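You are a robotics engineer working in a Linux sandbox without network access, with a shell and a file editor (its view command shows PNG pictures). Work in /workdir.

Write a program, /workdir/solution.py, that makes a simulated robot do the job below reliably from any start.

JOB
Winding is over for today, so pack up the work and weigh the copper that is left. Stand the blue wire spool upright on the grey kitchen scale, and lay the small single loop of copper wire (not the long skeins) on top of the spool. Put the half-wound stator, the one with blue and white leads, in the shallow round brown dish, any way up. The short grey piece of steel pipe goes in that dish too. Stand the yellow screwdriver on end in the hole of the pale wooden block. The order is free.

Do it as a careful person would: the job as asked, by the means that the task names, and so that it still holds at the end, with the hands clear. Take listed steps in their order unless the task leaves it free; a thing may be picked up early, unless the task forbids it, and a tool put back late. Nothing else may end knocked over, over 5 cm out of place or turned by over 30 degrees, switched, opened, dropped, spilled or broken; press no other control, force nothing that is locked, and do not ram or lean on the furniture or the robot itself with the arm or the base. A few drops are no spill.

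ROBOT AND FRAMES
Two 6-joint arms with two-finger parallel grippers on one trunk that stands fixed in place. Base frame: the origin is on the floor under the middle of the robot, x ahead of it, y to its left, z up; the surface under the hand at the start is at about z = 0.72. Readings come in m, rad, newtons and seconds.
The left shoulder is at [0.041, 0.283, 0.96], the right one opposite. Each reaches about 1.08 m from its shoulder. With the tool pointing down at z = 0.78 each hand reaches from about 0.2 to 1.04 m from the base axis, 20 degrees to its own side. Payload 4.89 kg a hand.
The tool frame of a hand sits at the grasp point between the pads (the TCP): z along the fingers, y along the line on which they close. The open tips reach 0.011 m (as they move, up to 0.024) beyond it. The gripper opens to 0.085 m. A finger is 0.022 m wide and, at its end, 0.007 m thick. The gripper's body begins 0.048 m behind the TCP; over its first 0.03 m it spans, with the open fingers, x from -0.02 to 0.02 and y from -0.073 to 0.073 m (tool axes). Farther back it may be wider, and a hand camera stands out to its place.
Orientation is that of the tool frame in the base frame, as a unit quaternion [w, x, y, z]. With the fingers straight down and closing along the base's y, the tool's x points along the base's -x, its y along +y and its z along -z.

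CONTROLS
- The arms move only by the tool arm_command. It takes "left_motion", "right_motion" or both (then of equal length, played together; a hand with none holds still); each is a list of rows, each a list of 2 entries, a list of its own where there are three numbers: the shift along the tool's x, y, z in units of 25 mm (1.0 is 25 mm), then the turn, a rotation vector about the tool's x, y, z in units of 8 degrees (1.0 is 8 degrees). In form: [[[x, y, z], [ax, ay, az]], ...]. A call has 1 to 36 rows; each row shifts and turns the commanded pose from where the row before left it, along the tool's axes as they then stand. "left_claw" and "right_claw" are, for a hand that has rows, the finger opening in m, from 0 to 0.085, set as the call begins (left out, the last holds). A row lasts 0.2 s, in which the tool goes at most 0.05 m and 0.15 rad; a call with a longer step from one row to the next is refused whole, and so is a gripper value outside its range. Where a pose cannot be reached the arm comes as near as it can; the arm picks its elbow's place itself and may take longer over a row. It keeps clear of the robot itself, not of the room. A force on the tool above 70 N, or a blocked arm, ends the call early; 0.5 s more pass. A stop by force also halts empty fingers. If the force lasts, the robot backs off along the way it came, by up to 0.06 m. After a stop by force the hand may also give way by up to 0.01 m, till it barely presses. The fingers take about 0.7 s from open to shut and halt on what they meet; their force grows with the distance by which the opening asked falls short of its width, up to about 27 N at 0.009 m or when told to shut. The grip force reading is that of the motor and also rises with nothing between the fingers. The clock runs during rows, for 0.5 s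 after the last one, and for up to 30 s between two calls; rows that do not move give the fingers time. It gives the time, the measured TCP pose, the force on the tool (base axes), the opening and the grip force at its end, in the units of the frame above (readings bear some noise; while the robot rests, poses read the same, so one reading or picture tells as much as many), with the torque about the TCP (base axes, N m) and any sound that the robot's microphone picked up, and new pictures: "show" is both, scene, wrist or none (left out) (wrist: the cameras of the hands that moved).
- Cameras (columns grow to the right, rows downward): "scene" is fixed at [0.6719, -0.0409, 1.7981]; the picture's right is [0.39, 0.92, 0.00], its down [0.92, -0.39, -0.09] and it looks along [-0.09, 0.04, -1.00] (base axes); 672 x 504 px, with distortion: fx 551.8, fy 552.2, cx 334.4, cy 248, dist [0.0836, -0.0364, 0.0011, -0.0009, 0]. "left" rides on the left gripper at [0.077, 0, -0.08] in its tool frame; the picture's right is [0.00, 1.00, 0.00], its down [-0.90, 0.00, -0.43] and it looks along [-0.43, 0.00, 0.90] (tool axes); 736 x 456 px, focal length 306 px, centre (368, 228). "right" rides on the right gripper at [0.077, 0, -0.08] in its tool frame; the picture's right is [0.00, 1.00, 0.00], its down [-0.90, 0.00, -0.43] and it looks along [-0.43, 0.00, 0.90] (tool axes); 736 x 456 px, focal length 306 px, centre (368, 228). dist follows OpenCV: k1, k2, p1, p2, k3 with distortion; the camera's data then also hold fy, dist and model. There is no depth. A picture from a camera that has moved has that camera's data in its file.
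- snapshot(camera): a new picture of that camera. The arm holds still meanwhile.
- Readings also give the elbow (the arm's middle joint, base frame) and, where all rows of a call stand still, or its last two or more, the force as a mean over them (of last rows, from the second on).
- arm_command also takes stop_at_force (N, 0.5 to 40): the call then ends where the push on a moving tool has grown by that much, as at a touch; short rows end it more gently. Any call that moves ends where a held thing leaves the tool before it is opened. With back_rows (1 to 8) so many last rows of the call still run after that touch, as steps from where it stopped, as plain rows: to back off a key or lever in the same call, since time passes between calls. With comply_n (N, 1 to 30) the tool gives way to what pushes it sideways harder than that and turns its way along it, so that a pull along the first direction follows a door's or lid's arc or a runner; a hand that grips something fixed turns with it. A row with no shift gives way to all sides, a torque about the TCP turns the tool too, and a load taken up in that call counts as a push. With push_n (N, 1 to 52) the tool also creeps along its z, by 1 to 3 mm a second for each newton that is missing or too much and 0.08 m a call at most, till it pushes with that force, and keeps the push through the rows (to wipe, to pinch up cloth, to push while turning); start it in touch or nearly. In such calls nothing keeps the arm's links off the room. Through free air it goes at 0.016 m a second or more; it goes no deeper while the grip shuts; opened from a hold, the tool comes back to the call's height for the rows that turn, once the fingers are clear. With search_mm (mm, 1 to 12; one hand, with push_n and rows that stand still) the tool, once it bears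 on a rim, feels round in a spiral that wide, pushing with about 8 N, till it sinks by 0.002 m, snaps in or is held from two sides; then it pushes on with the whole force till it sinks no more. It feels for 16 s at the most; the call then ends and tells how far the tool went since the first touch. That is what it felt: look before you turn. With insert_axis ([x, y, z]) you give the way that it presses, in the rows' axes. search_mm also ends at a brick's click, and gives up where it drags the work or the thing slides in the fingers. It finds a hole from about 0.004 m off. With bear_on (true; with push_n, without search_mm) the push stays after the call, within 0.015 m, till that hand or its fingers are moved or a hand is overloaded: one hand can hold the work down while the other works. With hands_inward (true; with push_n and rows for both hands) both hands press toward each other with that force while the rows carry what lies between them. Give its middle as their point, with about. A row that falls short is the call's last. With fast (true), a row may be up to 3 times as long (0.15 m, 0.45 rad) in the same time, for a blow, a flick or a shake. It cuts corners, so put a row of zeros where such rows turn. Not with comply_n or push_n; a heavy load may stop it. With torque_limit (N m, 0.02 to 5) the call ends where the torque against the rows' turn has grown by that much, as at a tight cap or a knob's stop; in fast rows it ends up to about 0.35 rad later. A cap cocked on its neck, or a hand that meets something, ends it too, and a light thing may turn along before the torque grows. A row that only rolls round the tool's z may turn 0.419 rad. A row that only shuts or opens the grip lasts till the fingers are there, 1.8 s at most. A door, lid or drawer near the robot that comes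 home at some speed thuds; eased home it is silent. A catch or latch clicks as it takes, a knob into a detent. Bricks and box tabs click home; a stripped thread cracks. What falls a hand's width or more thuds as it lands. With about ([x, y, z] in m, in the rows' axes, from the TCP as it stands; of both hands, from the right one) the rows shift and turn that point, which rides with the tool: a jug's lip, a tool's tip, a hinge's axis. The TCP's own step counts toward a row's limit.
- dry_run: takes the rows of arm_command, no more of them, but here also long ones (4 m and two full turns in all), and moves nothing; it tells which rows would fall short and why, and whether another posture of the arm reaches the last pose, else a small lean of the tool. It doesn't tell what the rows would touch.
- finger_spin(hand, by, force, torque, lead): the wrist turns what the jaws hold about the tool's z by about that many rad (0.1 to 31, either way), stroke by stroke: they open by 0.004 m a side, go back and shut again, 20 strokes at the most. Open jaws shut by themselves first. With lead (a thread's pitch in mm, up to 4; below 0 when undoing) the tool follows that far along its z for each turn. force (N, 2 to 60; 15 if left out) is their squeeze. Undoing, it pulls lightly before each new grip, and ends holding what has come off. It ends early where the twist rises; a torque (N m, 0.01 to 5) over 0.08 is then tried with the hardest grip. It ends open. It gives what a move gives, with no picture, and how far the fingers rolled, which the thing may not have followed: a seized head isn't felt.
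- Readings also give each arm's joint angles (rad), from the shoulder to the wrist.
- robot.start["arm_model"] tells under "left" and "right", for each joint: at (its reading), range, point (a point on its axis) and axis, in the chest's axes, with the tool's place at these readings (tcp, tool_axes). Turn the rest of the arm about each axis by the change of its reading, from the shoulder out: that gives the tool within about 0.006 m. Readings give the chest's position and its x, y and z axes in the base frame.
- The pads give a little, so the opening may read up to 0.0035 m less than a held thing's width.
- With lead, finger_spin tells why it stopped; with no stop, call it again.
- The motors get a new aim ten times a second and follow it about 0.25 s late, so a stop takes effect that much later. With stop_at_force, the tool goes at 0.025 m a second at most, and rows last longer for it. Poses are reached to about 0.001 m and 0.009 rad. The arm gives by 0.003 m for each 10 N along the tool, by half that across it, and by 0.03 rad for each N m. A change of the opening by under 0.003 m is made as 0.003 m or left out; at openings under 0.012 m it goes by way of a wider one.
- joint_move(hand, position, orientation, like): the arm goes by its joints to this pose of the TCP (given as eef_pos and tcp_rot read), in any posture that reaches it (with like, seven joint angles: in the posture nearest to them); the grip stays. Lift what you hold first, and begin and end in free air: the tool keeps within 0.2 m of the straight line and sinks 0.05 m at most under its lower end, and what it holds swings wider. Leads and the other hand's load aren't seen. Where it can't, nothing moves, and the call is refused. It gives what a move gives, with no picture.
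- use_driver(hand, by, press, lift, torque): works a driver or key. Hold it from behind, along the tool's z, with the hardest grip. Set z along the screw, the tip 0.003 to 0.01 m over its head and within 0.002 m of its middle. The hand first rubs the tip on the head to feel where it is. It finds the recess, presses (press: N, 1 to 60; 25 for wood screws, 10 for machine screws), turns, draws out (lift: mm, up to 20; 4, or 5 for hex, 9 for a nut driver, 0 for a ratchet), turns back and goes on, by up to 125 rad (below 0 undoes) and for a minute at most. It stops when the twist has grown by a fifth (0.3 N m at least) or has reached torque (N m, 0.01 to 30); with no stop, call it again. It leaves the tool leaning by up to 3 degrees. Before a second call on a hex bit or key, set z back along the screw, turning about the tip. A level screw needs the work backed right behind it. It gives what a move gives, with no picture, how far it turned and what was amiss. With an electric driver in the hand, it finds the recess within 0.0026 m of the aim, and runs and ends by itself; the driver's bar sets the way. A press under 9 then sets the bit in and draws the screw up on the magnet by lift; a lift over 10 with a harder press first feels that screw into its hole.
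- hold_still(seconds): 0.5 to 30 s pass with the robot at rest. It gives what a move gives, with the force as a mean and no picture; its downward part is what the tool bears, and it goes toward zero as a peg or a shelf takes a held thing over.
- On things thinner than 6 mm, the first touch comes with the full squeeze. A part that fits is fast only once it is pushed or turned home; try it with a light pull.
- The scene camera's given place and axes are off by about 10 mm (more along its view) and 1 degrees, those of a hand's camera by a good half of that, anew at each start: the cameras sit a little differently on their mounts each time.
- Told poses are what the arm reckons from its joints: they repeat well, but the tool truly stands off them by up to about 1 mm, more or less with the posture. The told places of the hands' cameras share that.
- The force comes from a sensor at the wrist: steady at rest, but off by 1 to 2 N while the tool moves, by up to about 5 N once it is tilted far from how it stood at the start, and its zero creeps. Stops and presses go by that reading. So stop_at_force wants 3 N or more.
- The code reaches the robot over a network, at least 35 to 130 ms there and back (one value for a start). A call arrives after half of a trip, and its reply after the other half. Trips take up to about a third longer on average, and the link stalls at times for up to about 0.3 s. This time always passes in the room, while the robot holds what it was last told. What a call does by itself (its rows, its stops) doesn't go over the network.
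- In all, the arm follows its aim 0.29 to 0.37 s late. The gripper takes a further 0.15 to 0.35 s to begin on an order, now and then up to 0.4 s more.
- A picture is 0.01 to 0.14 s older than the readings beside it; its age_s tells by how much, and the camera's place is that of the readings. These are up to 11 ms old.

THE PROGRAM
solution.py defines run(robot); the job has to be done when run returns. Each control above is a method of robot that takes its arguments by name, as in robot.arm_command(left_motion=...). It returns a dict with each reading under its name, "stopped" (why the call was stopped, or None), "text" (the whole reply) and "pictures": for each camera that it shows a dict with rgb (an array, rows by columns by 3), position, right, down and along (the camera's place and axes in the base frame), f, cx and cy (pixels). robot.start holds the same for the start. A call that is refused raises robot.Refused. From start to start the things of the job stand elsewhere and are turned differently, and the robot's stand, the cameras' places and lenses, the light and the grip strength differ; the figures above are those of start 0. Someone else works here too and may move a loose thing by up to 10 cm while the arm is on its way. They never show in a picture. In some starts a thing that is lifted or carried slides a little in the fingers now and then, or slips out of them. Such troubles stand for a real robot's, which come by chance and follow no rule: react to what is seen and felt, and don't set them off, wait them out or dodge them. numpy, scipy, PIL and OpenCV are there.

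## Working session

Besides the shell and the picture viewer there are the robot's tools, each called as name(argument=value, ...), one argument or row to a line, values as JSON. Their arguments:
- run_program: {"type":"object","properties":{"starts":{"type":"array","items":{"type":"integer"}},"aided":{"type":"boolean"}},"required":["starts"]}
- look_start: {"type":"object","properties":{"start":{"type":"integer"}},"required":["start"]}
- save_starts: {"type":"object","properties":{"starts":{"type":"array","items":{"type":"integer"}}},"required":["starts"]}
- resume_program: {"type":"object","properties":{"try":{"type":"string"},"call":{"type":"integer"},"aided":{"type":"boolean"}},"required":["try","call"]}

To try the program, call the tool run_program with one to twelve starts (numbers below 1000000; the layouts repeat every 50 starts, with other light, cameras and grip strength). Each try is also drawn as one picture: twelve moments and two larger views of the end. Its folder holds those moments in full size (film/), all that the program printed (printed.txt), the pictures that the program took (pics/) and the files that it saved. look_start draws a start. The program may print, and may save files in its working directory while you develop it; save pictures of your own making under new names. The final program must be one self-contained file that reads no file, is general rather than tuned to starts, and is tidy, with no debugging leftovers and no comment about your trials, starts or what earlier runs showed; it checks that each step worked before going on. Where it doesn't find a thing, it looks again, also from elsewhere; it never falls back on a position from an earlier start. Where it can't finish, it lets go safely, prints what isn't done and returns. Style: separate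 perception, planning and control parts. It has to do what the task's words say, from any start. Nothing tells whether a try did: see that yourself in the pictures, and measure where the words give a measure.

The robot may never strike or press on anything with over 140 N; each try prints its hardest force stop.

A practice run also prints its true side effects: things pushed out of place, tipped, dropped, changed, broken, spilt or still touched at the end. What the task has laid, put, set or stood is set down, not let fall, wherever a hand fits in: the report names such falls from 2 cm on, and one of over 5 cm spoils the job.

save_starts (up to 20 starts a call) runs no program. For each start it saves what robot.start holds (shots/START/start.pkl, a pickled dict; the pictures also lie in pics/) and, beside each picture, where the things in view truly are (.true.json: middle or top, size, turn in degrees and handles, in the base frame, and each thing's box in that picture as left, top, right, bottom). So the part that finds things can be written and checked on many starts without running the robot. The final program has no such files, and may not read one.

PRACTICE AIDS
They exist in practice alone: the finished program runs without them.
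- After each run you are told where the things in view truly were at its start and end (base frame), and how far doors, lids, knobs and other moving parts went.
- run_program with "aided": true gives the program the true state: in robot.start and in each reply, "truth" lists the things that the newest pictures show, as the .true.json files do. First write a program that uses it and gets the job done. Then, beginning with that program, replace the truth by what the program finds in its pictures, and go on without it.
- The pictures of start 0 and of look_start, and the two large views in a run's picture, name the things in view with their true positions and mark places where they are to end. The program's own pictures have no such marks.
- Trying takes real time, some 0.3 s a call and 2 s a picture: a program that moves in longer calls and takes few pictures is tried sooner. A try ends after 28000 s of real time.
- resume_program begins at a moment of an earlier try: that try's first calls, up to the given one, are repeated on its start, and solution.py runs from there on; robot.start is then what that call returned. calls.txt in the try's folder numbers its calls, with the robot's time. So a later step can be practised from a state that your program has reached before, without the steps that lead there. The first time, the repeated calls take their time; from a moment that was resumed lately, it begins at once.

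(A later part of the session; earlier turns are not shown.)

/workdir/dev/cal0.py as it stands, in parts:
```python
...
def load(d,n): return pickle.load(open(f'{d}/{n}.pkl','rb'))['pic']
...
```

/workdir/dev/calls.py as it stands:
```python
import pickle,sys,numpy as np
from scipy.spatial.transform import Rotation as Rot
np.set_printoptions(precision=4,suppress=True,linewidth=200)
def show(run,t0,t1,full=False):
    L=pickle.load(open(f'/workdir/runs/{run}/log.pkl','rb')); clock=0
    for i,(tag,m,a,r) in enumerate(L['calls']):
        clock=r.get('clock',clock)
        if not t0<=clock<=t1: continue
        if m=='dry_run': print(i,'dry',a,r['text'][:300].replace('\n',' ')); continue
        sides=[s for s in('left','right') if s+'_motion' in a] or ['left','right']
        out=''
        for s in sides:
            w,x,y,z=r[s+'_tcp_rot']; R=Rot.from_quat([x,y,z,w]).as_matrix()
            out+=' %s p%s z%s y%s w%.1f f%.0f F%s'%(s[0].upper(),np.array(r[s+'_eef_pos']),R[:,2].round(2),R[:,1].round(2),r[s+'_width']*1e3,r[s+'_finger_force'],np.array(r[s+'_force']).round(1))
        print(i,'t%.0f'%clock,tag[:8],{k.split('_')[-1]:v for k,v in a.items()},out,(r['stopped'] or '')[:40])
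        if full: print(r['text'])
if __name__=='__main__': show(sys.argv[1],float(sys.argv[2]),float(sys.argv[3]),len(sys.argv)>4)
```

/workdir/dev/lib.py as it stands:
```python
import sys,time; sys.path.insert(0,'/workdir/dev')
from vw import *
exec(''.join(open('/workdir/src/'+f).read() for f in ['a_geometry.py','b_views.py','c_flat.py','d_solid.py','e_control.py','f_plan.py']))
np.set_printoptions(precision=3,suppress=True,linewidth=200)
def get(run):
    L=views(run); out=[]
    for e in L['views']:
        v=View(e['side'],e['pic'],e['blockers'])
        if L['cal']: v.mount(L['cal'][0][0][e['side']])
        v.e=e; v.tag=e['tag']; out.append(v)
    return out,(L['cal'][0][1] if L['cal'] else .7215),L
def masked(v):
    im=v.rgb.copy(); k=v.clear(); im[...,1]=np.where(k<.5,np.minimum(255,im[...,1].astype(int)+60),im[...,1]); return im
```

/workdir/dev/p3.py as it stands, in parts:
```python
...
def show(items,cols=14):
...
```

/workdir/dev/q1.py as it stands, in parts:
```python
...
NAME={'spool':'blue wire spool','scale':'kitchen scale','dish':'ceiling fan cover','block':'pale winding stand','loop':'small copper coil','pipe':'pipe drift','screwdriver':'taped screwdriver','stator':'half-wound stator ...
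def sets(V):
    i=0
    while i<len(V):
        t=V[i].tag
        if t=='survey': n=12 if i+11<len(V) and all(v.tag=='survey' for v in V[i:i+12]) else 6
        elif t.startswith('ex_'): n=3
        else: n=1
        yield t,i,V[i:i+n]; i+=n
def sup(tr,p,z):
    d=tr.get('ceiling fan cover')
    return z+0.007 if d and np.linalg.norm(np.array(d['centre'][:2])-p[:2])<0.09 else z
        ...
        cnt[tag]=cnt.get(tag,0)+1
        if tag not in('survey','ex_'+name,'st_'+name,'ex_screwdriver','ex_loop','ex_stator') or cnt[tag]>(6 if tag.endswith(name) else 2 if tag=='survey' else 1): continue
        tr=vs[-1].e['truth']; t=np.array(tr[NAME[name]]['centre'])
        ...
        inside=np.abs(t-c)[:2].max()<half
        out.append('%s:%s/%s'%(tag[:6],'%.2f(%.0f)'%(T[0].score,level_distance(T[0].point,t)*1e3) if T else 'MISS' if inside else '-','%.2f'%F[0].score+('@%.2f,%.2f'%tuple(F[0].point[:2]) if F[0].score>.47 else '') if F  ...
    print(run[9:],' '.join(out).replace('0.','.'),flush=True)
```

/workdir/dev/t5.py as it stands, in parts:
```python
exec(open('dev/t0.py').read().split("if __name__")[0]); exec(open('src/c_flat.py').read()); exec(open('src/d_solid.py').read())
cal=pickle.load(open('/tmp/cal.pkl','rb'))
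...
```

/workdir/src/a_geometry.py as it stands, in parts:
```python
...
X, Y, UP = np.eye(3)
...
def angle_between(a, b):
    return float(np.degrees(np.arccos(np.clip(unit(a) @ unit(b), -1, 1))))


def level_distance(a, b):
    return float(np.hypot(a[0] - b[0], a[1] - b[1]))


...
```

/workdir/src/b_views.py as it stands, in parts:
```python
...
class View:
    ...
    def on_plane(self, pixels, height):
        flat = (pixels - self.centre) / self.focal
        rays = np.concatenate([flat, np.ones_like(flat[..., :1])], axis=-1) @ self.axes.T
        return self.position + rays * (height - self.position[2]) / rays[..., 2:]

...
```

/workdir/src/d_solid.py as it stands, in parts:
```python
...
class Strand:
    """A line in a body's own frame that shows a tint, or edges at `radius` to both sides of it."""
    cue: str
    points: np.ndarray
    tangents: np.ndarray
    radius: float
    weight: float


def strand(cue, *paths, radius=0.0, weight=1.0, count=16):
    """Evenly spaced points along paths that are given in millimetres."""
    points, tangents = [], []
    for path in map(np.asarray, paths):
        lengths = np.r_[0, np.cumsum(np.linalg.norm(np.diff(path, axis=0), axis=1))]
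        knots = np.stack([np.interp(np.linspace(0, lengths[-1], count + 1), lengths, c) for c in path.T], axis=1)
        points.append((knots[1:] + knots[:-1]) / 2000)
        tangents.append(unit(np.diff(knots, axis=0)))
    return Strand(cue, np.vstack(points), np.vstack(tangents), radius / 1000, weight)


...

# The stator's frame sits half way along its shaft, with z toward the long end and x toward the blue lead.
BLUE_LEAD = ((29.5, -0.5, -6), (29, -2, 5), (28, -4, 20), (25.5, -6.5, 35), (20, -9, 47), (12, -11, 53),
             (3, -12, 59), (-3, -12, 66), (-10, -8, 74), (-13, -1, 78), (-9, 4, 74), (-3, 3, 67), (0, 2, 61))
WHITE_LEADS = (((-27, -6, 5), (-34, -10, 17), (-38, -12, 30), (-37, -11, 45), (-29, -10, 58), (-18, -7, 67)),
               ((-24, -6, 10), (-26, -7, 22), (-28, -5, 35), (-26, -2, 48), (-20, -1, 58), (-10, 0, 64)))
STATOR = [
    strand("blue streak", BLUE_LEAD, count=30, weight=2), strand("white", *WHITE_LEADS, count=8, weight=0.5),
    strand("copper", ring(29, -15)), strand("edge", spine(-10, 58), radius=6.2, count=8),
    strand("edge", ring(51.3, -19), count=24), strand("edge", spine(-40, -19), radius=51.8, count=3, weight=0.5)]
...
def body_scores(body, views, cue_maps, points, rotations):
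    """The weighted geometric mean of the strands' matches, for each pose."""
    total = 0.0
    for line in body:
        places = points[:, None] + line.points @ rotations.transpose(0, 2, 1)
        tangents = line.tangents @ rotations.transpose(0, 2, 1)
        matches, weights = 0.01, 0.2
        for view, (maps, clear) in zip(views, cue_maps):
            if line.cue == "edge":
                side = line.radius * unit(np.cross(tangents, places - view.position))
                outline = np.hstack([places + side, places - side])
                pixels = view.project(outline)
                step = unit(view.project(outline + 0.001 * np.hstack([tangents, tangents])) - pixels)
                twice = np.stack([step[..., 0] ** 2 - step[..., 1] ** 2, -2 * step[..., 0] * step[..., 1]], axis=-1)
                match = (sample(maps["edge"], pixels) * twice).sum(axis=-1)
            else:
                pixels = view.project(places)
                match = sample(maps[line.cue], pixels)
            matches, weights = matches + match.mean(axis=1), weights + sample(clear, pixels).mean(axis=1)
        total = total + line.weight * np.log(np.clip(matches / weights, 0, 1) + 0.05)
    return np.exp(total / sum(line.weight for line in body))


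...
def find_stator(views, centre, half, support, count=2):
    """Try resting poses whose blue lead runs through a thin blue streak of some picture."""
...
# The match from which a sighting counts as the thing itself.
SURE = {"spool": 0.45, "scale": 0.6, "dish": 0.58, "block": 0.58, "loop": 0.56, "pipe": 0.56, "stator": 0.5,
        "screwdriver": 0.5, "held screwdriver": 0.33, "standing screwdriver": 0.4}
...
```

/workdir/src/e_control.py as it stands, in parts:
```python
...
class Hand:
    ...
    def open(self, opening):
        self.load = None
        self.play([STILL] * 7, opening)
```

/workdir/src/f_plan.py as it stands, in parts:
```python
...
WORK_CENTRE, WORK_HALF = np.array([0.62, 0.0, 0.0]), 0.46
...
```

View /tmp/m.png

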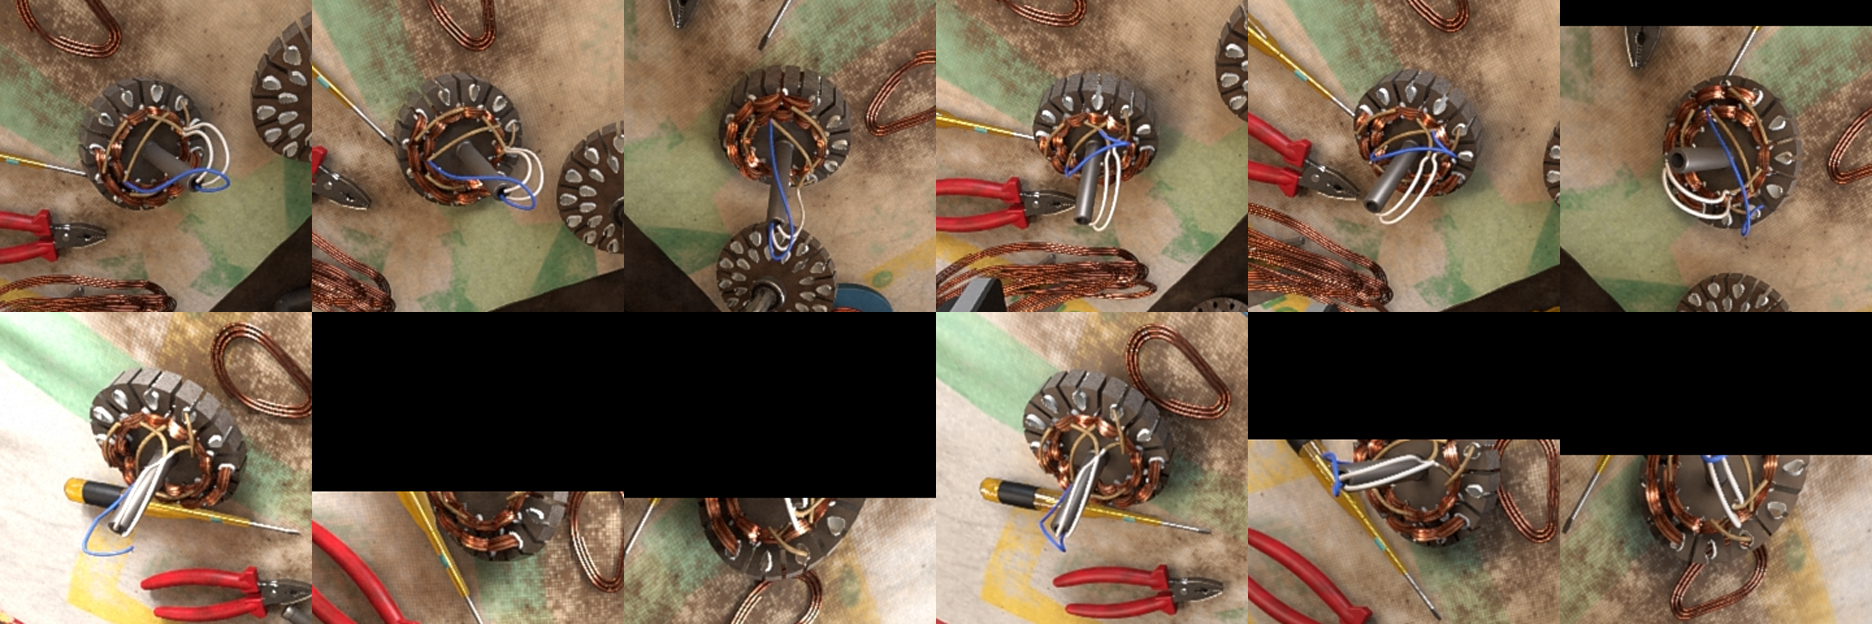

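```bash
cd /workdir; python3 - <<'E'
p='src/d_solid.py'; s=open(p).read()
s=s.replace('''    """A line in a body's own frame that shows a tint, or edges at `radius` to both sides of it."""''','''    """A line in a body's own frame that shows a tint, or edges at `radius` to both sides of it.

    `grace` is the match that it is granted where it does not show.
    """''')
s=s.replace("    radius: float\n    weight: float\n","    radius: float\n    weight: float\n    grace: float\n")
s=s.replace("radius=0.0, weight=1.0, count=16):","radius=0.0, weight=1.0, grace=0.05, count=16):")
s=s.replace("radius / 1000, weight)","radius / 1000, weight, grace)")
s=s.replace("np.clip(matches / weights, 0, 1) + 0.05)","np.clip(matches / weights, 0, 1) + line.grace)")
open(p,'w').write(s)
E
cat > dev/q2.py <<'E'
from q1 import *
var=sys.argv[1]; exec(var)
for run in sys.argv[2:]:
    V,z,L=get(run); cnt={}; out=[]
    for tag,i,vs in sets(V):
        cnt[tag]=cnt.get(tag,0)+1
        if tag not in('survey','ex_stator','ex_spool') or cnt[tag]>(3 if tag=='ex_stator' else 2 if tag=='survey' else 1): continue
        tr=vs[-1].e['truth']; t=np.array(tr[NAME['stator']]['centre'])
        c,half,n=(WORK_CENTRE,WORK_HALF,3) if tag=='survey' else (vs[len(vs)//2].on_plane(vs[0].centre-[0,75],z+.06),0.125,2)
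        S=find_stator(vs,c,half,z if tag=='survey' else sup(tr,c,z),n)
        T=[q for q in S if level_distance(q.point,t)<0.012]; F=[q for q in S if level_distance(q.point,t)>=0.012]
        inside=np.abs(t-c)[:2].max()<half
        out.append('%s:%s/%s'%(tag[:6],'%.2f(%.0f,%.0f)'%(T[0].score,np.linalg.norm(T[0].point-t)*1e3,angle_between(T[0].axes[:,2],UP)-tr[NAME['stator']].get('tilt',0)) if T else 'MISS' if inside else '-','%.2f[%.0f]'%(F[0].score,level_distance(F[0].point,t)*1e3) if F else '-'))
    print(run[9:],' '.join(out).replace('0.','.'),flush=True)
E
R="025_start52 025_start15 025_start72 025_start54 025_start59"; export OMP_NUM_THREADS=1; (python3 dev/q2.py pass $R > /tmp/a.txt & python3 dev/q2.py "STATOR[0].grace=.3;STATOR[0].weight=1.5;STATOR[1].grace=.15" $R > /tmp/b.txt; wait); cat /tmp/a.txt; echo; cat /tmp/b.txt
```

```text
52 survey:.65(2,0)/.28[85] ex_sta:.69(3,1)/.27[86] ex_sta:.44(12,-18)/.31[76] ex_sta:.42(14,-13)/.29[82] survey:.34(20,-13)/.24[96] ex_spo:-/.19[308]
15 survey:.63(2,0)/- ex_sta:.64(2,1)/.25[91] ex_sta:.58(3,-0)/.29[81] ex_sta:.62(3,1)/.24[90] ex_spo:-/.25[166]
72 survey:.67(1,0)/.32[518] ex_sta:.68(1,0)/.31[28] ex_sta:.67(2,1)/.30[73] ex_sta:.66(1,1)/.31[75] ex_spo:-/.18[354]
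54 survey:.63(2,-0)/.26[23] ex_sta:.64(2,0)/.32[26] ex_sta:.61(3,0)/.36[31] ex_spo:-/- ex_sta:.58(3,1)/.34[43]
59 survey:.67(2,0)/.22[45] ex_sta:.67(2,1)/.31[79] ex_sta:.61(3,1)/.33[51] ex_spo:-/.18[337] ex_sta:.62(4,1)/.33[30]

52 survey:.70(2,-0)/.33[88] ex_sta:.73(3,1)/.33[131] ex_sta:.50(11,-18)/.41[111] ex_sta:.48(14,-13)/.39[116] survey:.56(2,-0)/.29[102] ex_spo:-/.32[308]
15 survey:.67(2,0)/.33[216] ex_sta:.68(2,1)/.29[98] ex_sta:.69(2,-0)/.38[100] ex_sta:.68(3,1)/.42[106] ex_spo:-/.36[168]
72 survey:.71(1,0)/.38[519] ex_sta:.73(1,0)/- ex_sta:.72(2,1)/.42[95] ex_sta:.70(1,1)/.35[76] ex_spo:-/.29[346]
54 survey:.68(2,-0)/.33[28] ex_sta:.68(2,0)/.36[133] ex_sta:.66(2,0)/.39[45] ex_spo:-/- ex_sta:.64(3,1)/.40[45]
59 survey:.71(2,0)/.26[122] ex_sta:.71(2,0)/.35[80] ex_sta:.64(3,2)/.37[60] ex_spo:-/.31[342] ex_sta:.66(4,1)/.39[46]
```

```bash
cd /workdir; R="025_start52 025_start15 025_start72 025_start54 025_start59"; export OMP_NUM_THREADS=1; (python3 dev/q2.py "STATOR[0].grace=.5;STATOR[0].weight=.7;STATOR[1].grace=.15" $R > /tmp/a.txt & python3 dev/q2.py "STATOR[0].weight=.01;STATOR[1].grace=.15" $R > /tmp/b.txt; wait); cat /tmp/a.txt; echo; cat /tmp/b.txt
```

```text
52 survey:.67(2,-0)/.33[93] ex_sta:.70(2,-0)/- ex_sta:.64(2,0)/.46[113] ex_sta:.64(2,1)/.44[113] survey:.64(2,-0)/- ex_spo:-/.34[309]
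15 survey:.65(2,-0)/.41[195] ex_sta:.64(2,0)/- ex_sta:.73(2,0)/.45[97] ex_sta:.67(1,-1)/.44[109] ex_spo:-/.42[145]
72 survey:.68(1,-0)/- ex_sta:.69(1,-0)/.35[50] ex_sta:.71(1,1)/.48[98] ex_sta:.66(1,1)/.45[113] ex_spo:-/.30[346]
54 survey:.65(2,-0)/.40[195] ex_sta:.65(2,-0)/.40[206] ex_sta:.65(2,0)/.40[45] ex_spo:-/- ex_sta:.62(1,0)/.40[45]
59 survey:.68(2,0)/- ex_sta:.68(2,-0)/.33[150] ex_sta:.60(4,2)/.37[60] ex_spo:-/.33[342] ex_sta:.62(3,1)/.39[43]

52 survey:.60(2,-0)/.28[122] ex_sta:.63(2,-1)/- ex_sta:.65(2,0)/.44[113] ex_sta:.65(2,1)/.44[114] survey:.64(2,-0)/- ex_spo:-/.33[208]
15 survey:.58(2,-0)/.38[199] ex_sta:.59(2,-0)/- ex_sta:.73(2,1)/.45[97] ex_sta:.64(1,-1)/.43[105] ex_spo:-/.39[152]
72 survey:.62(1,-0)/- ex_sta:.63(0,-0)/- ex_sta:.66(2,1)/.48[98] ex_sta:.58(1,0)/.43[113] ex_spo:-/.28[353]
54 survey:.58(2,-0)/.40[169] ex_sta:.59(1,-1)/.39[206] ex_sta:.62(1,0)/- ex_spo:-/- ex_sta:.59(1,0)/.43[31]
59 survey:.61(2,-0)/- ex_sta:.61(2,-1)/.29[137] ex_sta:.53(4,3)/- ex_spo:-/.30[342] ex_sta:.55(4,2)/.41[25]
```

View /workdir/start0/pics/000_scene.png

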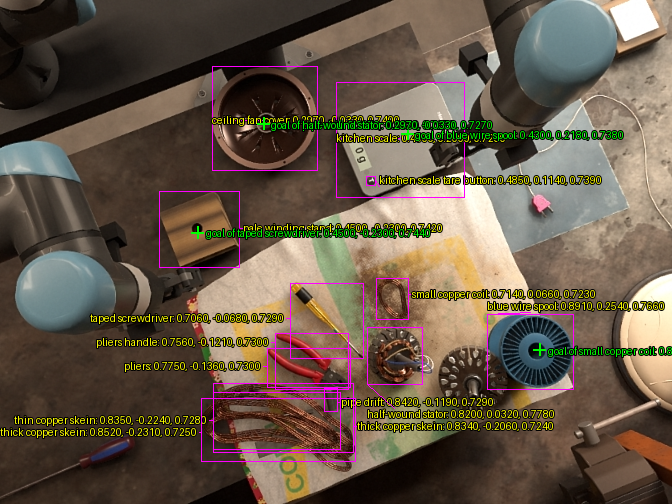

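```bash
cd /workdir; python3 - <<'E'
p='src/d_solid.py'; s=open(p).read()
s=s.replace('''    strand("blue streak", BLUE_LEAD, count=30, weight=2), strand("white", *WHITE_LEADS, count=8, weight=0.5),
''','''    strand("blue streak", BLUE_LEAD, count=30, weight=0.7, grace=0.5),
    strand("white", *WHITE_LEADS, count=8, weight=0.5, grace=0.15),
''')
s=s.replace('''# The stator's frame sits half way along its shaft, with z toward the long end and x toward the blue lead.
''','''# The stator's frame sits half way along its shaft, with z toward the long end and x toward the blue lead.
# The leads can bend, so they count for little.
''')
s=s.replace('"loop": 0.56, "pipe": 0.56, "stator": 0.5,','"loop": 0.47, "pipe": 0.52, "stator": 0.52,')
open(p,'w').write(s)
E
python3 dev/calls.py 025_start52 190 216 | cut -c1-200; python3 dev/calls.py 025_start72 200 225 | cut -c1-200;  python3 dev/calls.py 025_start17 700 745 | cut -c1-200
```

```text
50 t194 start {'motion': 23, 'force': 5}  L p[0.8825 0.0951 0.8222] z[ 0.  0. -1.] y[-0.68  0.73  0.  ] w50.4 f0 F[1.2 1.  0.4] 
51 t197 start {'motion': 8, 'claw': 0.0}  L p[0.8825 0.0951 0.8227] z[ 0.  0. -1.] y[-0.68  0.73 -0.  ] w12.7 f29 F[ 0.6 -0.9  0.6] 
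52 t203 start {'motion': 24}  L p[0.8498 0.065  0.8521] z[ 0.3   0.29 -0.91] y[-0.69  0.73  0.  ] w12.7 f30 F[  1.4  -0.4 -10.6] 
53 t204 start {'motion': 12, 'force': 7}  L p[0.8503 0.0649 0.8633] z[ 0.3   0.29 -0.91] y[-0.69  0.73  0.  ] w14.0 f0 F[ 1.8  0.1 -0.1] stopped in row 1 (left hand): the force 
54 t207 start {'motion': 12}  L p[0.8823 0.0942 0.834 ] z[-0.  0. -1.] y[-0.68  0.73  0.  ] w0.0 f24 F[ 0.7 -0.2 -0.8] 
55 t210 start {'motion': 7, 'claw': 0.05}  L p[0.8825 0.0941 0.8339] z[-0.  0. -1.] y[-0.68  0.73  0.  ] w50.4 f0 F[ 0.5  0.2 -0.1] 
56 t211 start {'motion': 4}  L p[0.8825 0.0941 0.8837] z[-0.  0. -1.] y[-0.68  0.73  0.  ] w50.4 f0 F[-0.1  0.9  1. ] 
57 t213 start {'motion': 4}  L p[0.8817 0.0949 0.9615] z[-0.  0. -1.] y[-0.68  0.73  0.  ] w50.4 f0 F[0.  0.6 0.5] 
47 t201 start {'motion': 4, 'claw': 0.05}  L p[0.8443 0.0538 0.8921] z[-0.15 -0.14 -0.98] y[-0.69  0.72  0.  ] w50.4 f0 F[-0.3 -0.1  0.2] 
48 t202 start {'motion': 1, 'force': 5}  L p[0.8441 0.0538 0.8895] z[-0.16 -0.15 -0.98] y[-0.69  0.73  0.  ] w50.4 f0 F[0.3 0.1 0.6] 
49 t208 start {'motion': 24, 'force': 5}  L p[0.833  0.0435 0.8219] z[-0.15 -0.15 -0.98] y[-0.69  0.73 -0.01] w50.4 f0 F[0.3 0.1 0.4] 
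50 t211 start {'motion': 8, 'claw': 0.0}  L p[0.8328 0.0436 0.8219] z[-0.15 -0.15 -0.98] y[-0.69  0.73 -0.  ] w12.9 f42 F[-0.8  0.8  0.5] 
51 t216 start {'motion': 24}  L p[0.801  0.0138 0.8518] z[ 0.15  0.14 -0.98] y[-0.69  0.73 -0.  ] w12.9 f42 F[  0.4  -0.9 -10.3] 
52 t223 start {'motion': 12, 'force': 7}  L p[0.6792 0.0027 0.8847] z[ 0.16  0.14 -0.98] y[-0.69  0.73 -0.  ] w13.3 f0 F[ 0.4 -1.3  0.6] stopped in row 5 (left hand): the force 
238 t701 start {'motion': 3, 'claw': np.float64(0.0454)}  L p[0.7623 0.0669 0.745 ] z[-0.01  0.   -1.  ] y[0.03 1.   0.  ] w45.2 f1 F[ 0.2  1.3 -0.1] 
239 t702 start {'motion': 3, 'claw': np.float64(0.0392)}  L p[0.7623 0.0671 0.7454] z[-0.01  0.   -1.  ] y[0.03 1.   0.  ] w39.4 f1 F[0.2 1.1 0.5] 
240 t704 start {'motion': 3, 'claw': np.float64(0.033)}  L p[0.7623 0.067  0.7463] z[-0.01  0.   -1.  ] y[0.03 1.   0.  ] w33.3 f2 F[0.5 0.5 0.5] 
241 t706 start {'motion': 8, 'claw': 0.033}  L p[0.7623 0.067  0.7463] z[-0.01  0.   -1.  ] y[0.03 1.   0.  ] w33.3 f2 F[0.3 0.4 0.4] 
242 t708 start {'motion': 6}  L p[0.7619 0.067  0.7657] z[-0.01  0.   -1.  ] y[0.03 1.   0.  ] w32.6 f1 F[ 0.   0.5 -1.1] 
243 t710 start {'seconds': 1.0}  L p[0.762  0.067  0.7655] z[-0.01  0.   -1.  ] y[0.03 1.   0.  ] w32.6 f2 F[ 0.   0.7 -1. ] R p[ 0.4488 -0.4702  1.0219] z[-0.  0. -1.] y[0. 1. 0.] w85.3 f0 F[-0.1  0.
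244 t728 start {'motion': 12, 'force': 5}  L p[0.481  0.2221 0.8704] z[ 0.  0. -1.] y[0. 1. 0.] w32.3 f0 F[ 0.3  0.  -0.6] 
245 t730 start {'motion': 23, 'force': 3}  L p[0.481  0.2221 0.8498] z[ 0.  0. -1.] y[0. 1. 0.] w32.3 f0 F[0.5 0.5 0. ] stopped in row 9 (left hand): the force 
246 t733 start {'motion': 7, 'claw': 0.064}  L p[0.4809 0.2221 0.8498] z[ 0.    0.01 -1.  ] y[-0.01  1.    0.01] w64.3 f0 F[-0.1  0.8 -1.1] 
247 t734 start {'motion': 4}  L p[0.4805 0.2218 0.9001] z[-0. -0. -1.] y[-0.01  1.   -0.  ] w64.3 f0 F[-0.2  1.  -1. ] 
248 t736 start {'motion': 4}  L p[0.4802 0.2219 0.9624] z[-0. -0. -1.] y[-0.01  1.   -0.  ] w64.3 f0 F[ 0.4  0.9 -1.2] 
249 t738 ex_spool {'motion': 11, 'claw': 0.085}  L p[0.4695 0.2393 0.9866] z[ 0.09 -0.13 -0.99] y[0.82 0.57 0.  ] w85.3 f0 F[-0.4  0.5 -1.7] 
250 t741 ex_spool {'motion': 11, 'claw': 0.085}  L p[0.5105 0.2229 0.9854] z[-0.09  0.   -1.  ] y[0. 1. 0.] w85.3 f0 F[-0.2  0.3 -0.5] 
251 t744 ex_spool {'motion': 11, 'claw': 0.085}  L p[0.4695 0.2064 0.987 ] z[ 0.09  0.13 -0.99] y[-0.82  0.58 -0.  ] w85.3 f0 F[ 0.6  0.8 -0.6] 
```

```bash
cd /workdir; cat > dev/q3.py <<'E'
import pickle,glob,sys,numpy as np
for f in sorted(glob.glob('runs/%s*/log.pkl'%sys.argv[1])):
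    L=pickle.load(open(f,'rb')); held={}; out=[]
    for tag,m,a,r in L['calls']:
        if m=='dry_run': continue
        for s in('left','right'):
            c=a.get(s+'_claw')
            if c is not None and a.get(s+'_motion')==8 and c<0.034: held[s]=[]
            elif c is not None and s in held: out.append(held.pop(s))
            if s in held and (s+'_motion' in a or m=='hold_still'): held[s].append((r[s+'_width']*1e3,r[s+'_finger_force']))
    print(f.split('/')[1][4:],' | '.join('w%.0f: '%h[0][0]+(' '.join('%.1f'%x[1] for x in h) if 25<h[0][0]<40 else 'f%.0f min%.0f dw%.1f'%(h[0][1],min(x[1] for x in h),max(abs(x[0]-h[0][0]) for x in h))) for h in out))
E
python3 dev/q3.py 025; python3 dev/calls.py 025_start55 440 500 | cut -c1-180;  python3 dev/calls.py 025_start64 335 385 | cut -c1-180
```

```text
start15 w13: f22 min0 dw12.8 | w13: f22 min22 dw0.0 | w54: f22 min2 dw33.6 | w56: f21 min17 dw2.2 | w32: 1.9 1.4 1.3 1.5 1.6 | w18: f22 min21 dw0.0
start17 w16: f38 min38 dw0.0 | w13: f38 min38 dw0.0 | w53: f37 min36 dw0.0 | w33: 1.8 1.4 1.5 0.1 0.1 | w18: f38 min37 dw0.0
start52 w16: f30 min30 dw0.0 | w13: f29 min0 dw12.7 | w53: f30 min28 dw0.0 | w32: 1.9 1.4 0.7 1.5 1.7 | w18: f30 min29 dw0.0
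start53 w16: f33 min33 dw0.0 | w13: f33 min32 dw0.0 | w53: f32 min32 dw0.0 | w33: 1.1 0.0 0.1 0.2 0.0 | w34: 1.2 1.9 1.5 1.5 1.3 | w18: f33 min26 dw18.4 | w18: f33 min32 dw0.3
start54 w13: f38 min38 dw0.0 | w54: f37 min36 dw0.5 | w31: 2.1 1.0 1.3 1.8 1.6 | w18: f38 min37 dw0.5
start55 w16: f27 min27 dw0.0 | w54: f28 min27 dw0.0 | w54: f28 min27 dw0.0 | w33: 1.5 1.2 2.2 0.1 0.1 | w33: 1.2 1.3 0.7 1.1 1.7 | w18: f28 min27 dw0.0
start56 w16: f21 min21 dw0.0 | w13: f21 min20 dw0.0 | w54: f21 min20 dw0.3 | w30: 2.7 1.8 1.7 2.1 1.4 | w18: f21 min20 dw0.0
start58 w16: f22 min21 dw0.0 | w13: f22 min22 dw0.0 | w54: f22 min21 dw0.0 | w54: f22 min21 dw0.0 | w32: 1.6 1.2 1.7 1.4 1.2 | w18: f22 min22 dw0.4
start59 w16: f26 min26 dw0.0 | w13: f26 min26 dw0.0 | w54: f26 min25 dw0.0 | w30: 2.1 1.7 1.4 1.5 1.9 | w18: f26 min26 dw0.0
start61 w16: f40 min39 dw0.0 | w13: f40 min40 dw0.0 | w53: f40 min38 dw0.0 | w33: 2.0 2.0 1.5 1.1 1.9 | w18: f40 min39 dw0.0
start64 w13: f23 min23 dw0.0 | w54: f23 min22 dw0.4 | w54: f23 min22 dw0.0 | w30: 1.5 2.4 2.1 1.2 1.7 | w18: f22 min22 dw0.0
start72 w16: f41 min41 dw0.0 | w13: f42 min0 dw12.9 | w13: f42 min42 dw0.0 | w54: f42 min41 dw0.0 | w32: 1.6 1.3 1.7 1.6 1.7 | w18: f42 min41 dw0.0
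258 t442 start {'motion': 24, 'force': 5}  L p[0.7567 0.2047 0.8094] z[ 0. -0. -1.] y[0. 1. 0.] w66.3 f0 F[-0.9 -0.5  0.5] 
259 t444 start {'motion': 8, 'claw': 0.0}  L p[0.757  0.2039 0.8097] z[ 0.   -0.01 -1.  ] y[-0.    1.   -0.01] w54.0 f28 F[ 0.2 -3.4  0.2] 
260 t445 start {'motion': 1}  L p[0.7566 0.2045 0.8103] z[ 0. -0. -1.] y[ 0.  1. -0.] w54.0 f28 F[ 1.  -2.9 -5.8] 
261 t451 start {'seconds': 5}  L p[0.7567 0.2042 0.8103] z[ 0. -0. -1.] y[ 0.  1. -0.] w54.0 f27 F[ 1.  -2.7 -5.4] R p[ 0.4497 -0.47    1.0201] z[-0. -0. -1.] y[ 0.  1. -0.] w85.2 
262 t452 start {'motion': 1}  L p[0.7569 0.204  0.8113] z[ 0.  0. -1.] y[0. 1. 0.] w54.0 f28 F[ 0.8 -2.3 -5.7] 
263 t457 start {'seconds': 5}  L p[0.7569 0.2039 0.8113] z[ 0.  0. -1.] y[0. 1. 0.] w54.0 f28 F[ 1.2 -2.2 -5.4] R p[ 0.4497 -0.47    1.0201] z[-0. -0. -1.] y[ 0.  1. -0.] w85.2 f0 
264 t458 start {'motion': 1}  L p[0.757  0.204  0.8124] z[ 0.  0. -1.] y[-0.  1. -0.] w54.0 f28 F[ 0.6 -1.9 -5.8] 
265 t464 start {'seconds': 5}  L p[0.757  0.204  0.8123] z[ 0.  0. -1.] y[-0.  1. -0.] w54.0 f27 F[ 0.5 -1.9 -5.8] R p[ 0.4497 -0.47    1.0201] z[-0. -0. -1.] y[ 0.  1. -0.] w85.2 
266 t464 start {'motion': 1}  L p[0.7572 0.2044 0.8144] z[ 0. -0. -1.] y[-0.  1. -0.] w54.0 f27 F[ 0.3 -2.  -5.5] 
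267 t470 start {'seconds': 5}  L p[0.7571 0.2043 0.8143] z[ 0. -0. -1.] y[-0.  1. -0.] w54.0 f28 F[ 0.2 -2.2 -5.9] R p[ 0.4497 -0.47    1.0201] z[-0. -0. -1.] y[ 0.  1. -0.] w85.2 
268 t472 start {'motion': 3}  L p[0.7575 0.2043 0.8186] z[ 0.  0. -1.] y[-0.  1.  0.] w54.0 f27 F[ 0.3 -1.2 -6. ] 
269 t473 start {'seconds': 1.0}  L p[0.7574 0.2043 0.8185] z[ 0.  0. -1.] y[-0.  1.  0.] w54.0 f27 F[ 0.2 -1.1 -6. ] R p[ 0.4497 -0.47    1.0201] z[-0. -0. -1.] y[ 0.  1. -0.] w85.
270 t474 start {'motion': 3}  L p[0.7576 0.2042 0.8227] z[ 0.  0. -1.] y[-0.  1.  0.] w54.0 f27 F[ 0.2 -1.  -5.5] 
271 t476 start {'seconds': 1.0}  L p[0.7576 0.2043 0.8225] z[ 0.  0. -1.] y[-0.  1.  0.] w54.0 f27 F[ 0.2 -0.9 -5.5] R p[ 0.4497 -0.47    1.0201] z[-0. -0. -1.] y[ 0.  1. -0.] w85.
272 t479 start {'motion': 13, 'force': 5}  L p[0.7357 0.2034 0.8306] z[ 0.02 -0.01 -1.  ] y[-0.    1.   -0.01] w54.0 f27 F[ 2.3 -2.1 -5.7] stopped in row 13 (left hand): the force
273 t481 start {'motion': 7}  L p[0.756  0.2048 0.8209] z[-0.02  0.   -1.  ] y[0. 1. 0.] w54.0 f28 F[-1.4 -1.2 -6.1] 
274 t483 start {'motion': 34, 'force': 5}  L p[0.7568 0.2054 0.8104] z[-0.02 -0.   -1.  ] y[-0.  1.  0.] w54.0 f28 F[-1.  -0.6 -4.1] stopped in row 7 (left hand): the force 
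275 t484 start {'motion': 3}  L p[0.7567 0.2054 0.8099] z[-0.02 -0.   -1.  ] y[-0.  1. -0.] w54.0 f28 F[-2.3 -0.1  2.4] 
276 t488 start {'motion': 7, 'claw': 0.066}  L p[0.7562 0.2055 0.81  ] z[-0.01 -0.   -1.  ] y[-0.  1. -0.] w65.7 f0 F[-0.8 -0.1  1.2] 
277 t489 start {'motion': 3, 'force': 25}  L p[0.7565 0.2056 0.7989] z[-0.01 -0.   -1.  ] y[-0.  1. -0.] w65.7 f0 F[-0.7 -0.9  1.6] 
278 t491 start {'motion': 7, 'force': 25}  L p[0.7558 0.2054 0.8193] z[-0.01 -0.   -1.  ] y[-0.  1. -0.] w65.7 f0 F[ 0.2 -0.5  0.7] 
279 t493 start {'seconds': 1.0}  L p[0.7558 0.2055 0.8192] z[-0.01 -0.   -1.  ] y[-0.  1. -0.] w65.7 f0 F[ 0.1 -0.6  0.5] R p[ 0.4496 -0.47    1.0201] z[-0. -0. -1.] y[ 0.  1. -0.]
280 t495 start {'motion': 11, 'force': 4}  L p[0.7561 0.2053 0.8502] z[-0.01 -0.   -1.  ] y[-0.  1. -0.] w65.7 f0 F[ 0.  -1.  -0.3] 
281 t497 start {'motion': 5}  L p[0.7566 0.2053 0.9609] z[-0.01 -0.   -1.  ] y[-0.  1. -0.] w65.7 f0 F[-0.4  0.2  0.2] 
282 t500 ex_scale {'motion': 11, 'claw': 0.085}  L p[0.455  0.1862 0.9882] z[ 0.08 -0.13 -0.99] y[ 0.82  0.57 -0.  ] w85.2 f0 F[-0.3  0.   0.8] 
117 t337 start {'motion': 8, 'claw': 0.0}  L p[0.6337 0.2775 0.8109] z[ 0.01  0.   -1.  ] y[-0.  1.  0.] w54.0 f23 F[ 0.3 -2.4  2.7] 
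118 t337 start {'motion': 1}  L p[0.6333 0.2779 0.811 ] z[ 0.01  0.01 -1.  ] y[-0.    1.    0.01] w54.0 f23 F[ 0.8 -1.9 -6. ] 
119 t343 start {'seconds': 5}  L p[0.6334 0.2779 0.8113] z[ 0.01  0.01 -1.  ] y[-0.    1.    0.01] w54.0 f23 F[ 0.6 -1.4 -5.8] R p[ 0.4514 -0.4707  1.0195] z[ 0.  0. -1.] y[-0.01  
120 t344 start {'motion': 1}  L p[0.6334 0.278  0.8126] z[ 0.01  0.01 -1.  ] y[-0.    1.    0.01] w54.0 f23 F[ 0.4 -1.3 -6.4] 
121 t349 start {'seconds': 5}  L p[0.6334 0.2779 0.8126] z[ 0.01  0.01 -1.  ] y[-0.    1.    0.01] w53.6 f22 F[ 0.5 -1.5 -6.5] R p[ 0.4514 -0.4707  1.0195] z[ 0.  0. -1.] y[-0.01  
122 t350 start {'motion': 1}  L p[0.6334 0.278  0.8126] z[ 0.01  0.01 -1.  ] y[-0.    1.    0.01] w53.6 f23 F[ 0.5 -1.3 -6.3] 
123 t356 start {'seconds': 5}  L p[0.6334 0.2779 0.8126] z[ 0.01  0.01 -1.  ] y[-0.    1.    0.01] w53.6 f22 F[ 0.4 -1.6 -6.4] R p[ 0.4514 -0.4707  1.0195] z[ 0.  0. -1.] y[-0.01  
124 t356 start {'motion': 1}  L p[0.6336 0.2778 0.8146] z[ 0.01  0.01 -1.  ] y[-0.    1.    0.01] w53.6 f22 F[ 0.6 -1.1 -6.2] 
125 t362 start {'seconds': 5}  L p[0.6337 0.2778 0.8146] z[ 0.01  0.01 -1.  ] y[-0.    1.    0.01] w53.6 f22 F[ 0.8 -1.1 -6.1] R p[ 0.4514 -0.4707  1.0195] z[ 0.  0. -1.] y[-0.01  
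126 t363 start {'motion': 3}  L p[0.6338 0.2781 0.819 ] z[ 0.01  0.01 -1.  ] y[-0.    1.    0.01] w53.6 f23 F[ 1.1 -0.9 -6.8] 
127 t365 start {'seconds': 1.0}  L p[0.6337 0.2781 0.819 ] z[ 0.01  0.01 -1.  ] y[-0.    1.    0.01] w53.6 f23 F[ 1.1 -0.7 -6.7] R p[ 0.4514 -0.4707  1.0195] z[ 0.  0. -1.] y[-0.01
128 t366 start {'motion': 3}  L p[0.6336 0.2779 0.8234] z[ 0.01  0.01 -1.  ] y[-0.    1.    0.01] w53.6 f23 F[ 0.5 -0.7 -6.5] 
129 t368 start {'seconds': 1.0}  L p[0.6335 0.2779 0.8233] z[ 0.01  0.01 -1.  ] y[-0.    1.    0.01] w53.6 f23 F[ 0.5 -0.5 -6.6] R p[ 0.4514 -0.4707  1.0195] z[ 0.  0. -1.] y[-0.01
130 t371 start {'motion': 13, 'force': 5}  L p[0.6099 0.2763 0.8315] z[ 0.01  0.01 -1.  ] y[-0.    1.    0.01] w53.6 f22 F[ 3.9 -2.4 -6.7] 
131 t372 start {'seconds': 1.0}  L p[0.6099 0.2763 0.8315] z[ 0.01  0.   -1.  ] y[-0.  1.  0.] w53.6 f22 F[ 4.1 -2.6 -6.6] R p[ 0.4515 -0.4707  1.0194] z[ 0.  0. -1.] y[-0.01  1.  
132 t374 start {'motion': 7}  L p[0.6319 0.2778 0.8222] z[-0.01  0.01 -1.  ] y[-0.    1.    0.01] w53.6 f22 F[-0.2  0.4 -6.4] 
133 t376 start {'motion': 34, 'force': 5}  L p[0.6325 0.2784 0.8115] z[-0.01  0.01 -1.  ] y[-0.    1.    0.01] w53.6 f23 F[-0.2 -0.4 -5.3] stopped in row 6 (left hand): the force 
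134 t377 start {'motion': 3}  L p[0.6324 0.2784 0.811 ] z[-0.    0.01 -1.  ] y[-0.    1.    0.01] w53.6 f22 F[-1.3  0.2  1.8] 
135 t381 start {'motion': 7, 'claw': 0.066}  L p[0.6321 0.2784 0.8116] z[-0.01  0.01 -1.  ] y[-0.    1.    0.01] w66.5 f0 F[ 0.3 -0.3  0.3] 
136 t382 start {'motion': 3, 'force': 25}  L p[0.632  0.2785 0.8   ] z[-0.01  0.01 -1.  ] y[-0.    1.    0.01] w66.5 f0 F[0.1 0.1 0.3] 
137 t384 start {'motion': 7, 'force': 25}  L p[0.6321 0.2785 0.82  ] z[-0.    0.01 -1.  ] y[-0.    1.    0.01] w66.5 f0 F[ 0.4  0.4 -0.5] 
```

```bash
cd /workdir; python3 - <<'E'
import pickle,re
L=pickle.load(open('runs/025_start55/log.pkl','rb'))
n=0
for i,(tag,m,a,r) in enumerate(L['calls']):
    if m=='dry_run' and 'fall short' in r['text']:
        print(i,a,r['text'][:520].replace('\n',' ')); n+=1
        if n>=24: break
E
python3 - <<'E'
import pickle,glob
for f in sorted(glob.glob('/workdir/runs/025*/log.pkl')):
    L=pickle.load(open(f,'rb')); t=L['views'][12]['truth']
    print(f.split('/')[3], t['half-wound stator']['centre'][:2], t['blue wire spool']['centre'][:2], t['ceiling fan cover']['centre'][:2], ''.join('x' if 'fall short' in r['text'] else 'o' for tag,m,a,r in L['calls'] if m=='dry_run')[:60])
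E
```

```text
63 {'left_motion': 11} left hand would fall short: row 1, 2, 3, 4, 5, 6 (row 1: joint 3 at its end (1 is at the shoulder); short by 0.035 m and 0.384 rad; another posture of the arm reaches the last pose)
64 {'left_motion': 11} left hand would fall short: row 1, 2, 3, 4, 5, 6 (row 1: joint 3 at its end (1 is at the shoulder); short by 0.034 m and 0.367 rad; another posture of the arm reaches the last pose)
65 {'left_motion': 11} left hand would fall short: row 1, 2, 3, 4, 5, 6 (row 1: joint 3 at its end (1 is at the shoulder); short by 0.032 m and 0.332 rad; another posture of the arm reaches the last pose)
66 {'left_motion': 10} left hand would fall short: row 1, 2, 3, 4, 5 (row 1: joint 3 at its end (1 is at the shoulder); short by 0.055 m and 0.384 rad; another posture of the arm reaches the last pose)
67 {'left_motion': 10} left hand would fall short: row 1, 2, 3, 4, 5 (row 1: joint 3 at its end (1 is at the shoulder); short by 0.044 m and 0.279 rad; another posture of the arm reaches the last pose)
68 {'left_motion': 10} left hand would fall short: row 1, 2, 3, 4 (row 1: joint 3 at its end (1 is at the shoulder); short by 0.025 m and 0.157 rad; another posture of the arm reaches the last pose)
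69 {'left_motion': 13} left hand would fall short: row 3, 4, 5, 6, 7, 8 (row 3: joint 3 at its end (1 is at the shoulder); short by 0.004 m and 0.07 rad; another posture of the arm reaches the last pose)
70 {'left_motion': 13} left hand would fall short: row 2, 3, 4, 5, 6, 7, 8 (row 2: joint 3 at its end (1 is at the shoulder); short by 0.004 m and 0.07 rad; another posture of the arm reaches the last pose)
71 {'left_motion': 13} left hand would fall short: row 1, 2, 3, 4, 5, 6, 7, 8, 9 (row 1: joint 3 at its end (1 is at the shoulder); short by 0.007 m and 0.14 rad; another posture of the arm reaches the last pose)
72 {'left_motion': 14} left hand would fall short: row 4, 5, 6, 7, 8, 9 (row 4: joint 3 at its end (1 is at the shoulder); short by 0.003 m and 0.052 rad; another posture of the arm reaches the last pose)
73 {'left_motion': 14} left hand would fall short: row 5, 6, 7, 8, 9 (row 5: joint 3 at its end (1 is at the shoulder); short by 0.017 m and 0.401 rad; another posture of the arm reaches the last pose)
74 {'left_motion': 14} left hand would fall short: row 5, 6, 7, 8 (row 5: joint 3 at its end (1 is at the shoulder); short by 0.014 m and 0.349 rad; another posture of the arm reaches the last pose)
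76 {'right_motion': 14} right hand would fall short: row 5, 6, 7, 8, 9 (row 5: joint 3 at its end (1 is at the shoulder); short by 0.037 m and 0.07 rad; another posture of the arm reaches the last pose)
77 {'right_motion': 14} right hand would fall short: row 6, 7, 8, 9 (row 6: joint 3 at its end (1 is at the shoulder); short by 0.109 m and 0.209 rad; another posture of the arm reaches the last pose)
78 {'right_motion': 14} right hand would fall short: row 6, 7, 8 (row 6: joint 3 at its end (1 is at the shoulder); short by 0.061 m and 0.122 rad; another posture of the arm reaches the last pose)
79 {'right_motion': 14} right hand would fall short: row 5, 6, 7, 8, 9 (row 5: joint 3 at its end (1 is at the shoulder); short by 0.034 m and 0.035 rad; another posture of the arm reaches the last pose)
80 {'right_motion': 14} right hand would fall short: row 6, 7, 8, 9 (row 6: joint 3 at its end (1 is at the shoulder); short by 0.085 m and 0.105 rad; another posture of the arm reaches the last pose)
81 {'right_motion': 14} right hand would fall short: row 6, 7 (row 6: joint 3 at its end (1 is at the shoulder); short by 0.011 m and 0.017 rad; another posture of the arm reaches the last pose)
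82 {'right_motion': 14} right hand would fall short: row 5, 6, 7, 8, 9 (row 5: joint 3 at its end (1 is at the shoulder); short by 0.028 m and 0.07 rad; another posture of the arm reaches the last pose)
83 {'right_motion': 14} right hand would fall short: row 6, 7, 8, 9 (row 6: joint 3 at its end (1 is at the shoulder); short by 0.109 m and 0.314 rad; another posture of the arm reaches the last pose)
84 {'right_motion': 14} right hand would fall short: row 6, 7, 8 (row 6: joint 3 at its end (1 is at the shoulder); short by 0.068 m and 0.192 rad; another posture of the arm reaches the last pose)
85 {'right_motion': 14} right hand would fall short: row 5, 6, 7, 8, 9 (row 5: joint 3 at its end (1 is at the shoulder); short by 0.029 m and 0.105 rad; another posture of the arm reaches the last pose)
86 {'right_motion': 14} right hand would fall short: row 6, 7, 8, 9 (row 6: joint 3 at its end (1 is at the shoulder); short by 0.084 m and 0.297 rad; another posture of the arm reaches the last pose)
87 {'right_motion': 14} right hand would fall short: row 6, 7 (row 6: joint 3 at its end (1 is at the shoulder); short by 0.011 m and 0.035 rad; another posture of the arm reaches the last pose)
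025_start15 [0.82, 0.082] [0.74, 0.281] [0.4, 0.03] xxxxxxxxxxxxxxxxxxxxxxxxoooooo
025_start17 [0.87, 0.032] [0.941, 0.254] [0.418, -0.031] oxxxxxxxxxxxxxxxxxxxxxxxxxoooo
025_start52 [0.87, 0.082] [0.941, 0.305] [0.443, -0.002] oxxxxxoooo
025_start53 [0.87, 0.032] [0.941, 0.255] [0.397, -0.045] oxxxxxoooooo
025_start54 [0.82, 0.082] [0.723, 0.298] [0.4, 0.03] xxxxxxxxxxxxxxxxxxxxxxxxoooo
025_start55 [0.87, -0.018] [0.757, 0.167] [0.411, -0.092] oxxxxxxxxxxxxxxxxxxxxxxxxxxxxxxxxxxxxxxxxxxxxxxxxxxxxxxxxxxx
025_start56 [0.77, 0.032] [0.841, 0.255] [0.329, -0.055] ooooo
025_start58 [0.82, 0.082] [0.704, 0.25] [0.378, 0.001] oxxxxxxxxxxxxxxxxxxxxooooo
025_start59 [0.82, 0.032] [0.729, 0.201] [0.4, -0.02] oxxxxoooo
025_start61 [0.82, 0.082] [0.891, 0.304] [0.368, -0.008] ooooo
025_start64 [0.77, 0.032] [0.633, 0.24] [0.35, -0.02] xxxxxxxxxxxxxxxxxxxxxxxxooooo
025_start72 [0.82, 0.032] [0.74, 0.194] [0.4, -0.02] oxxxxooooo
```

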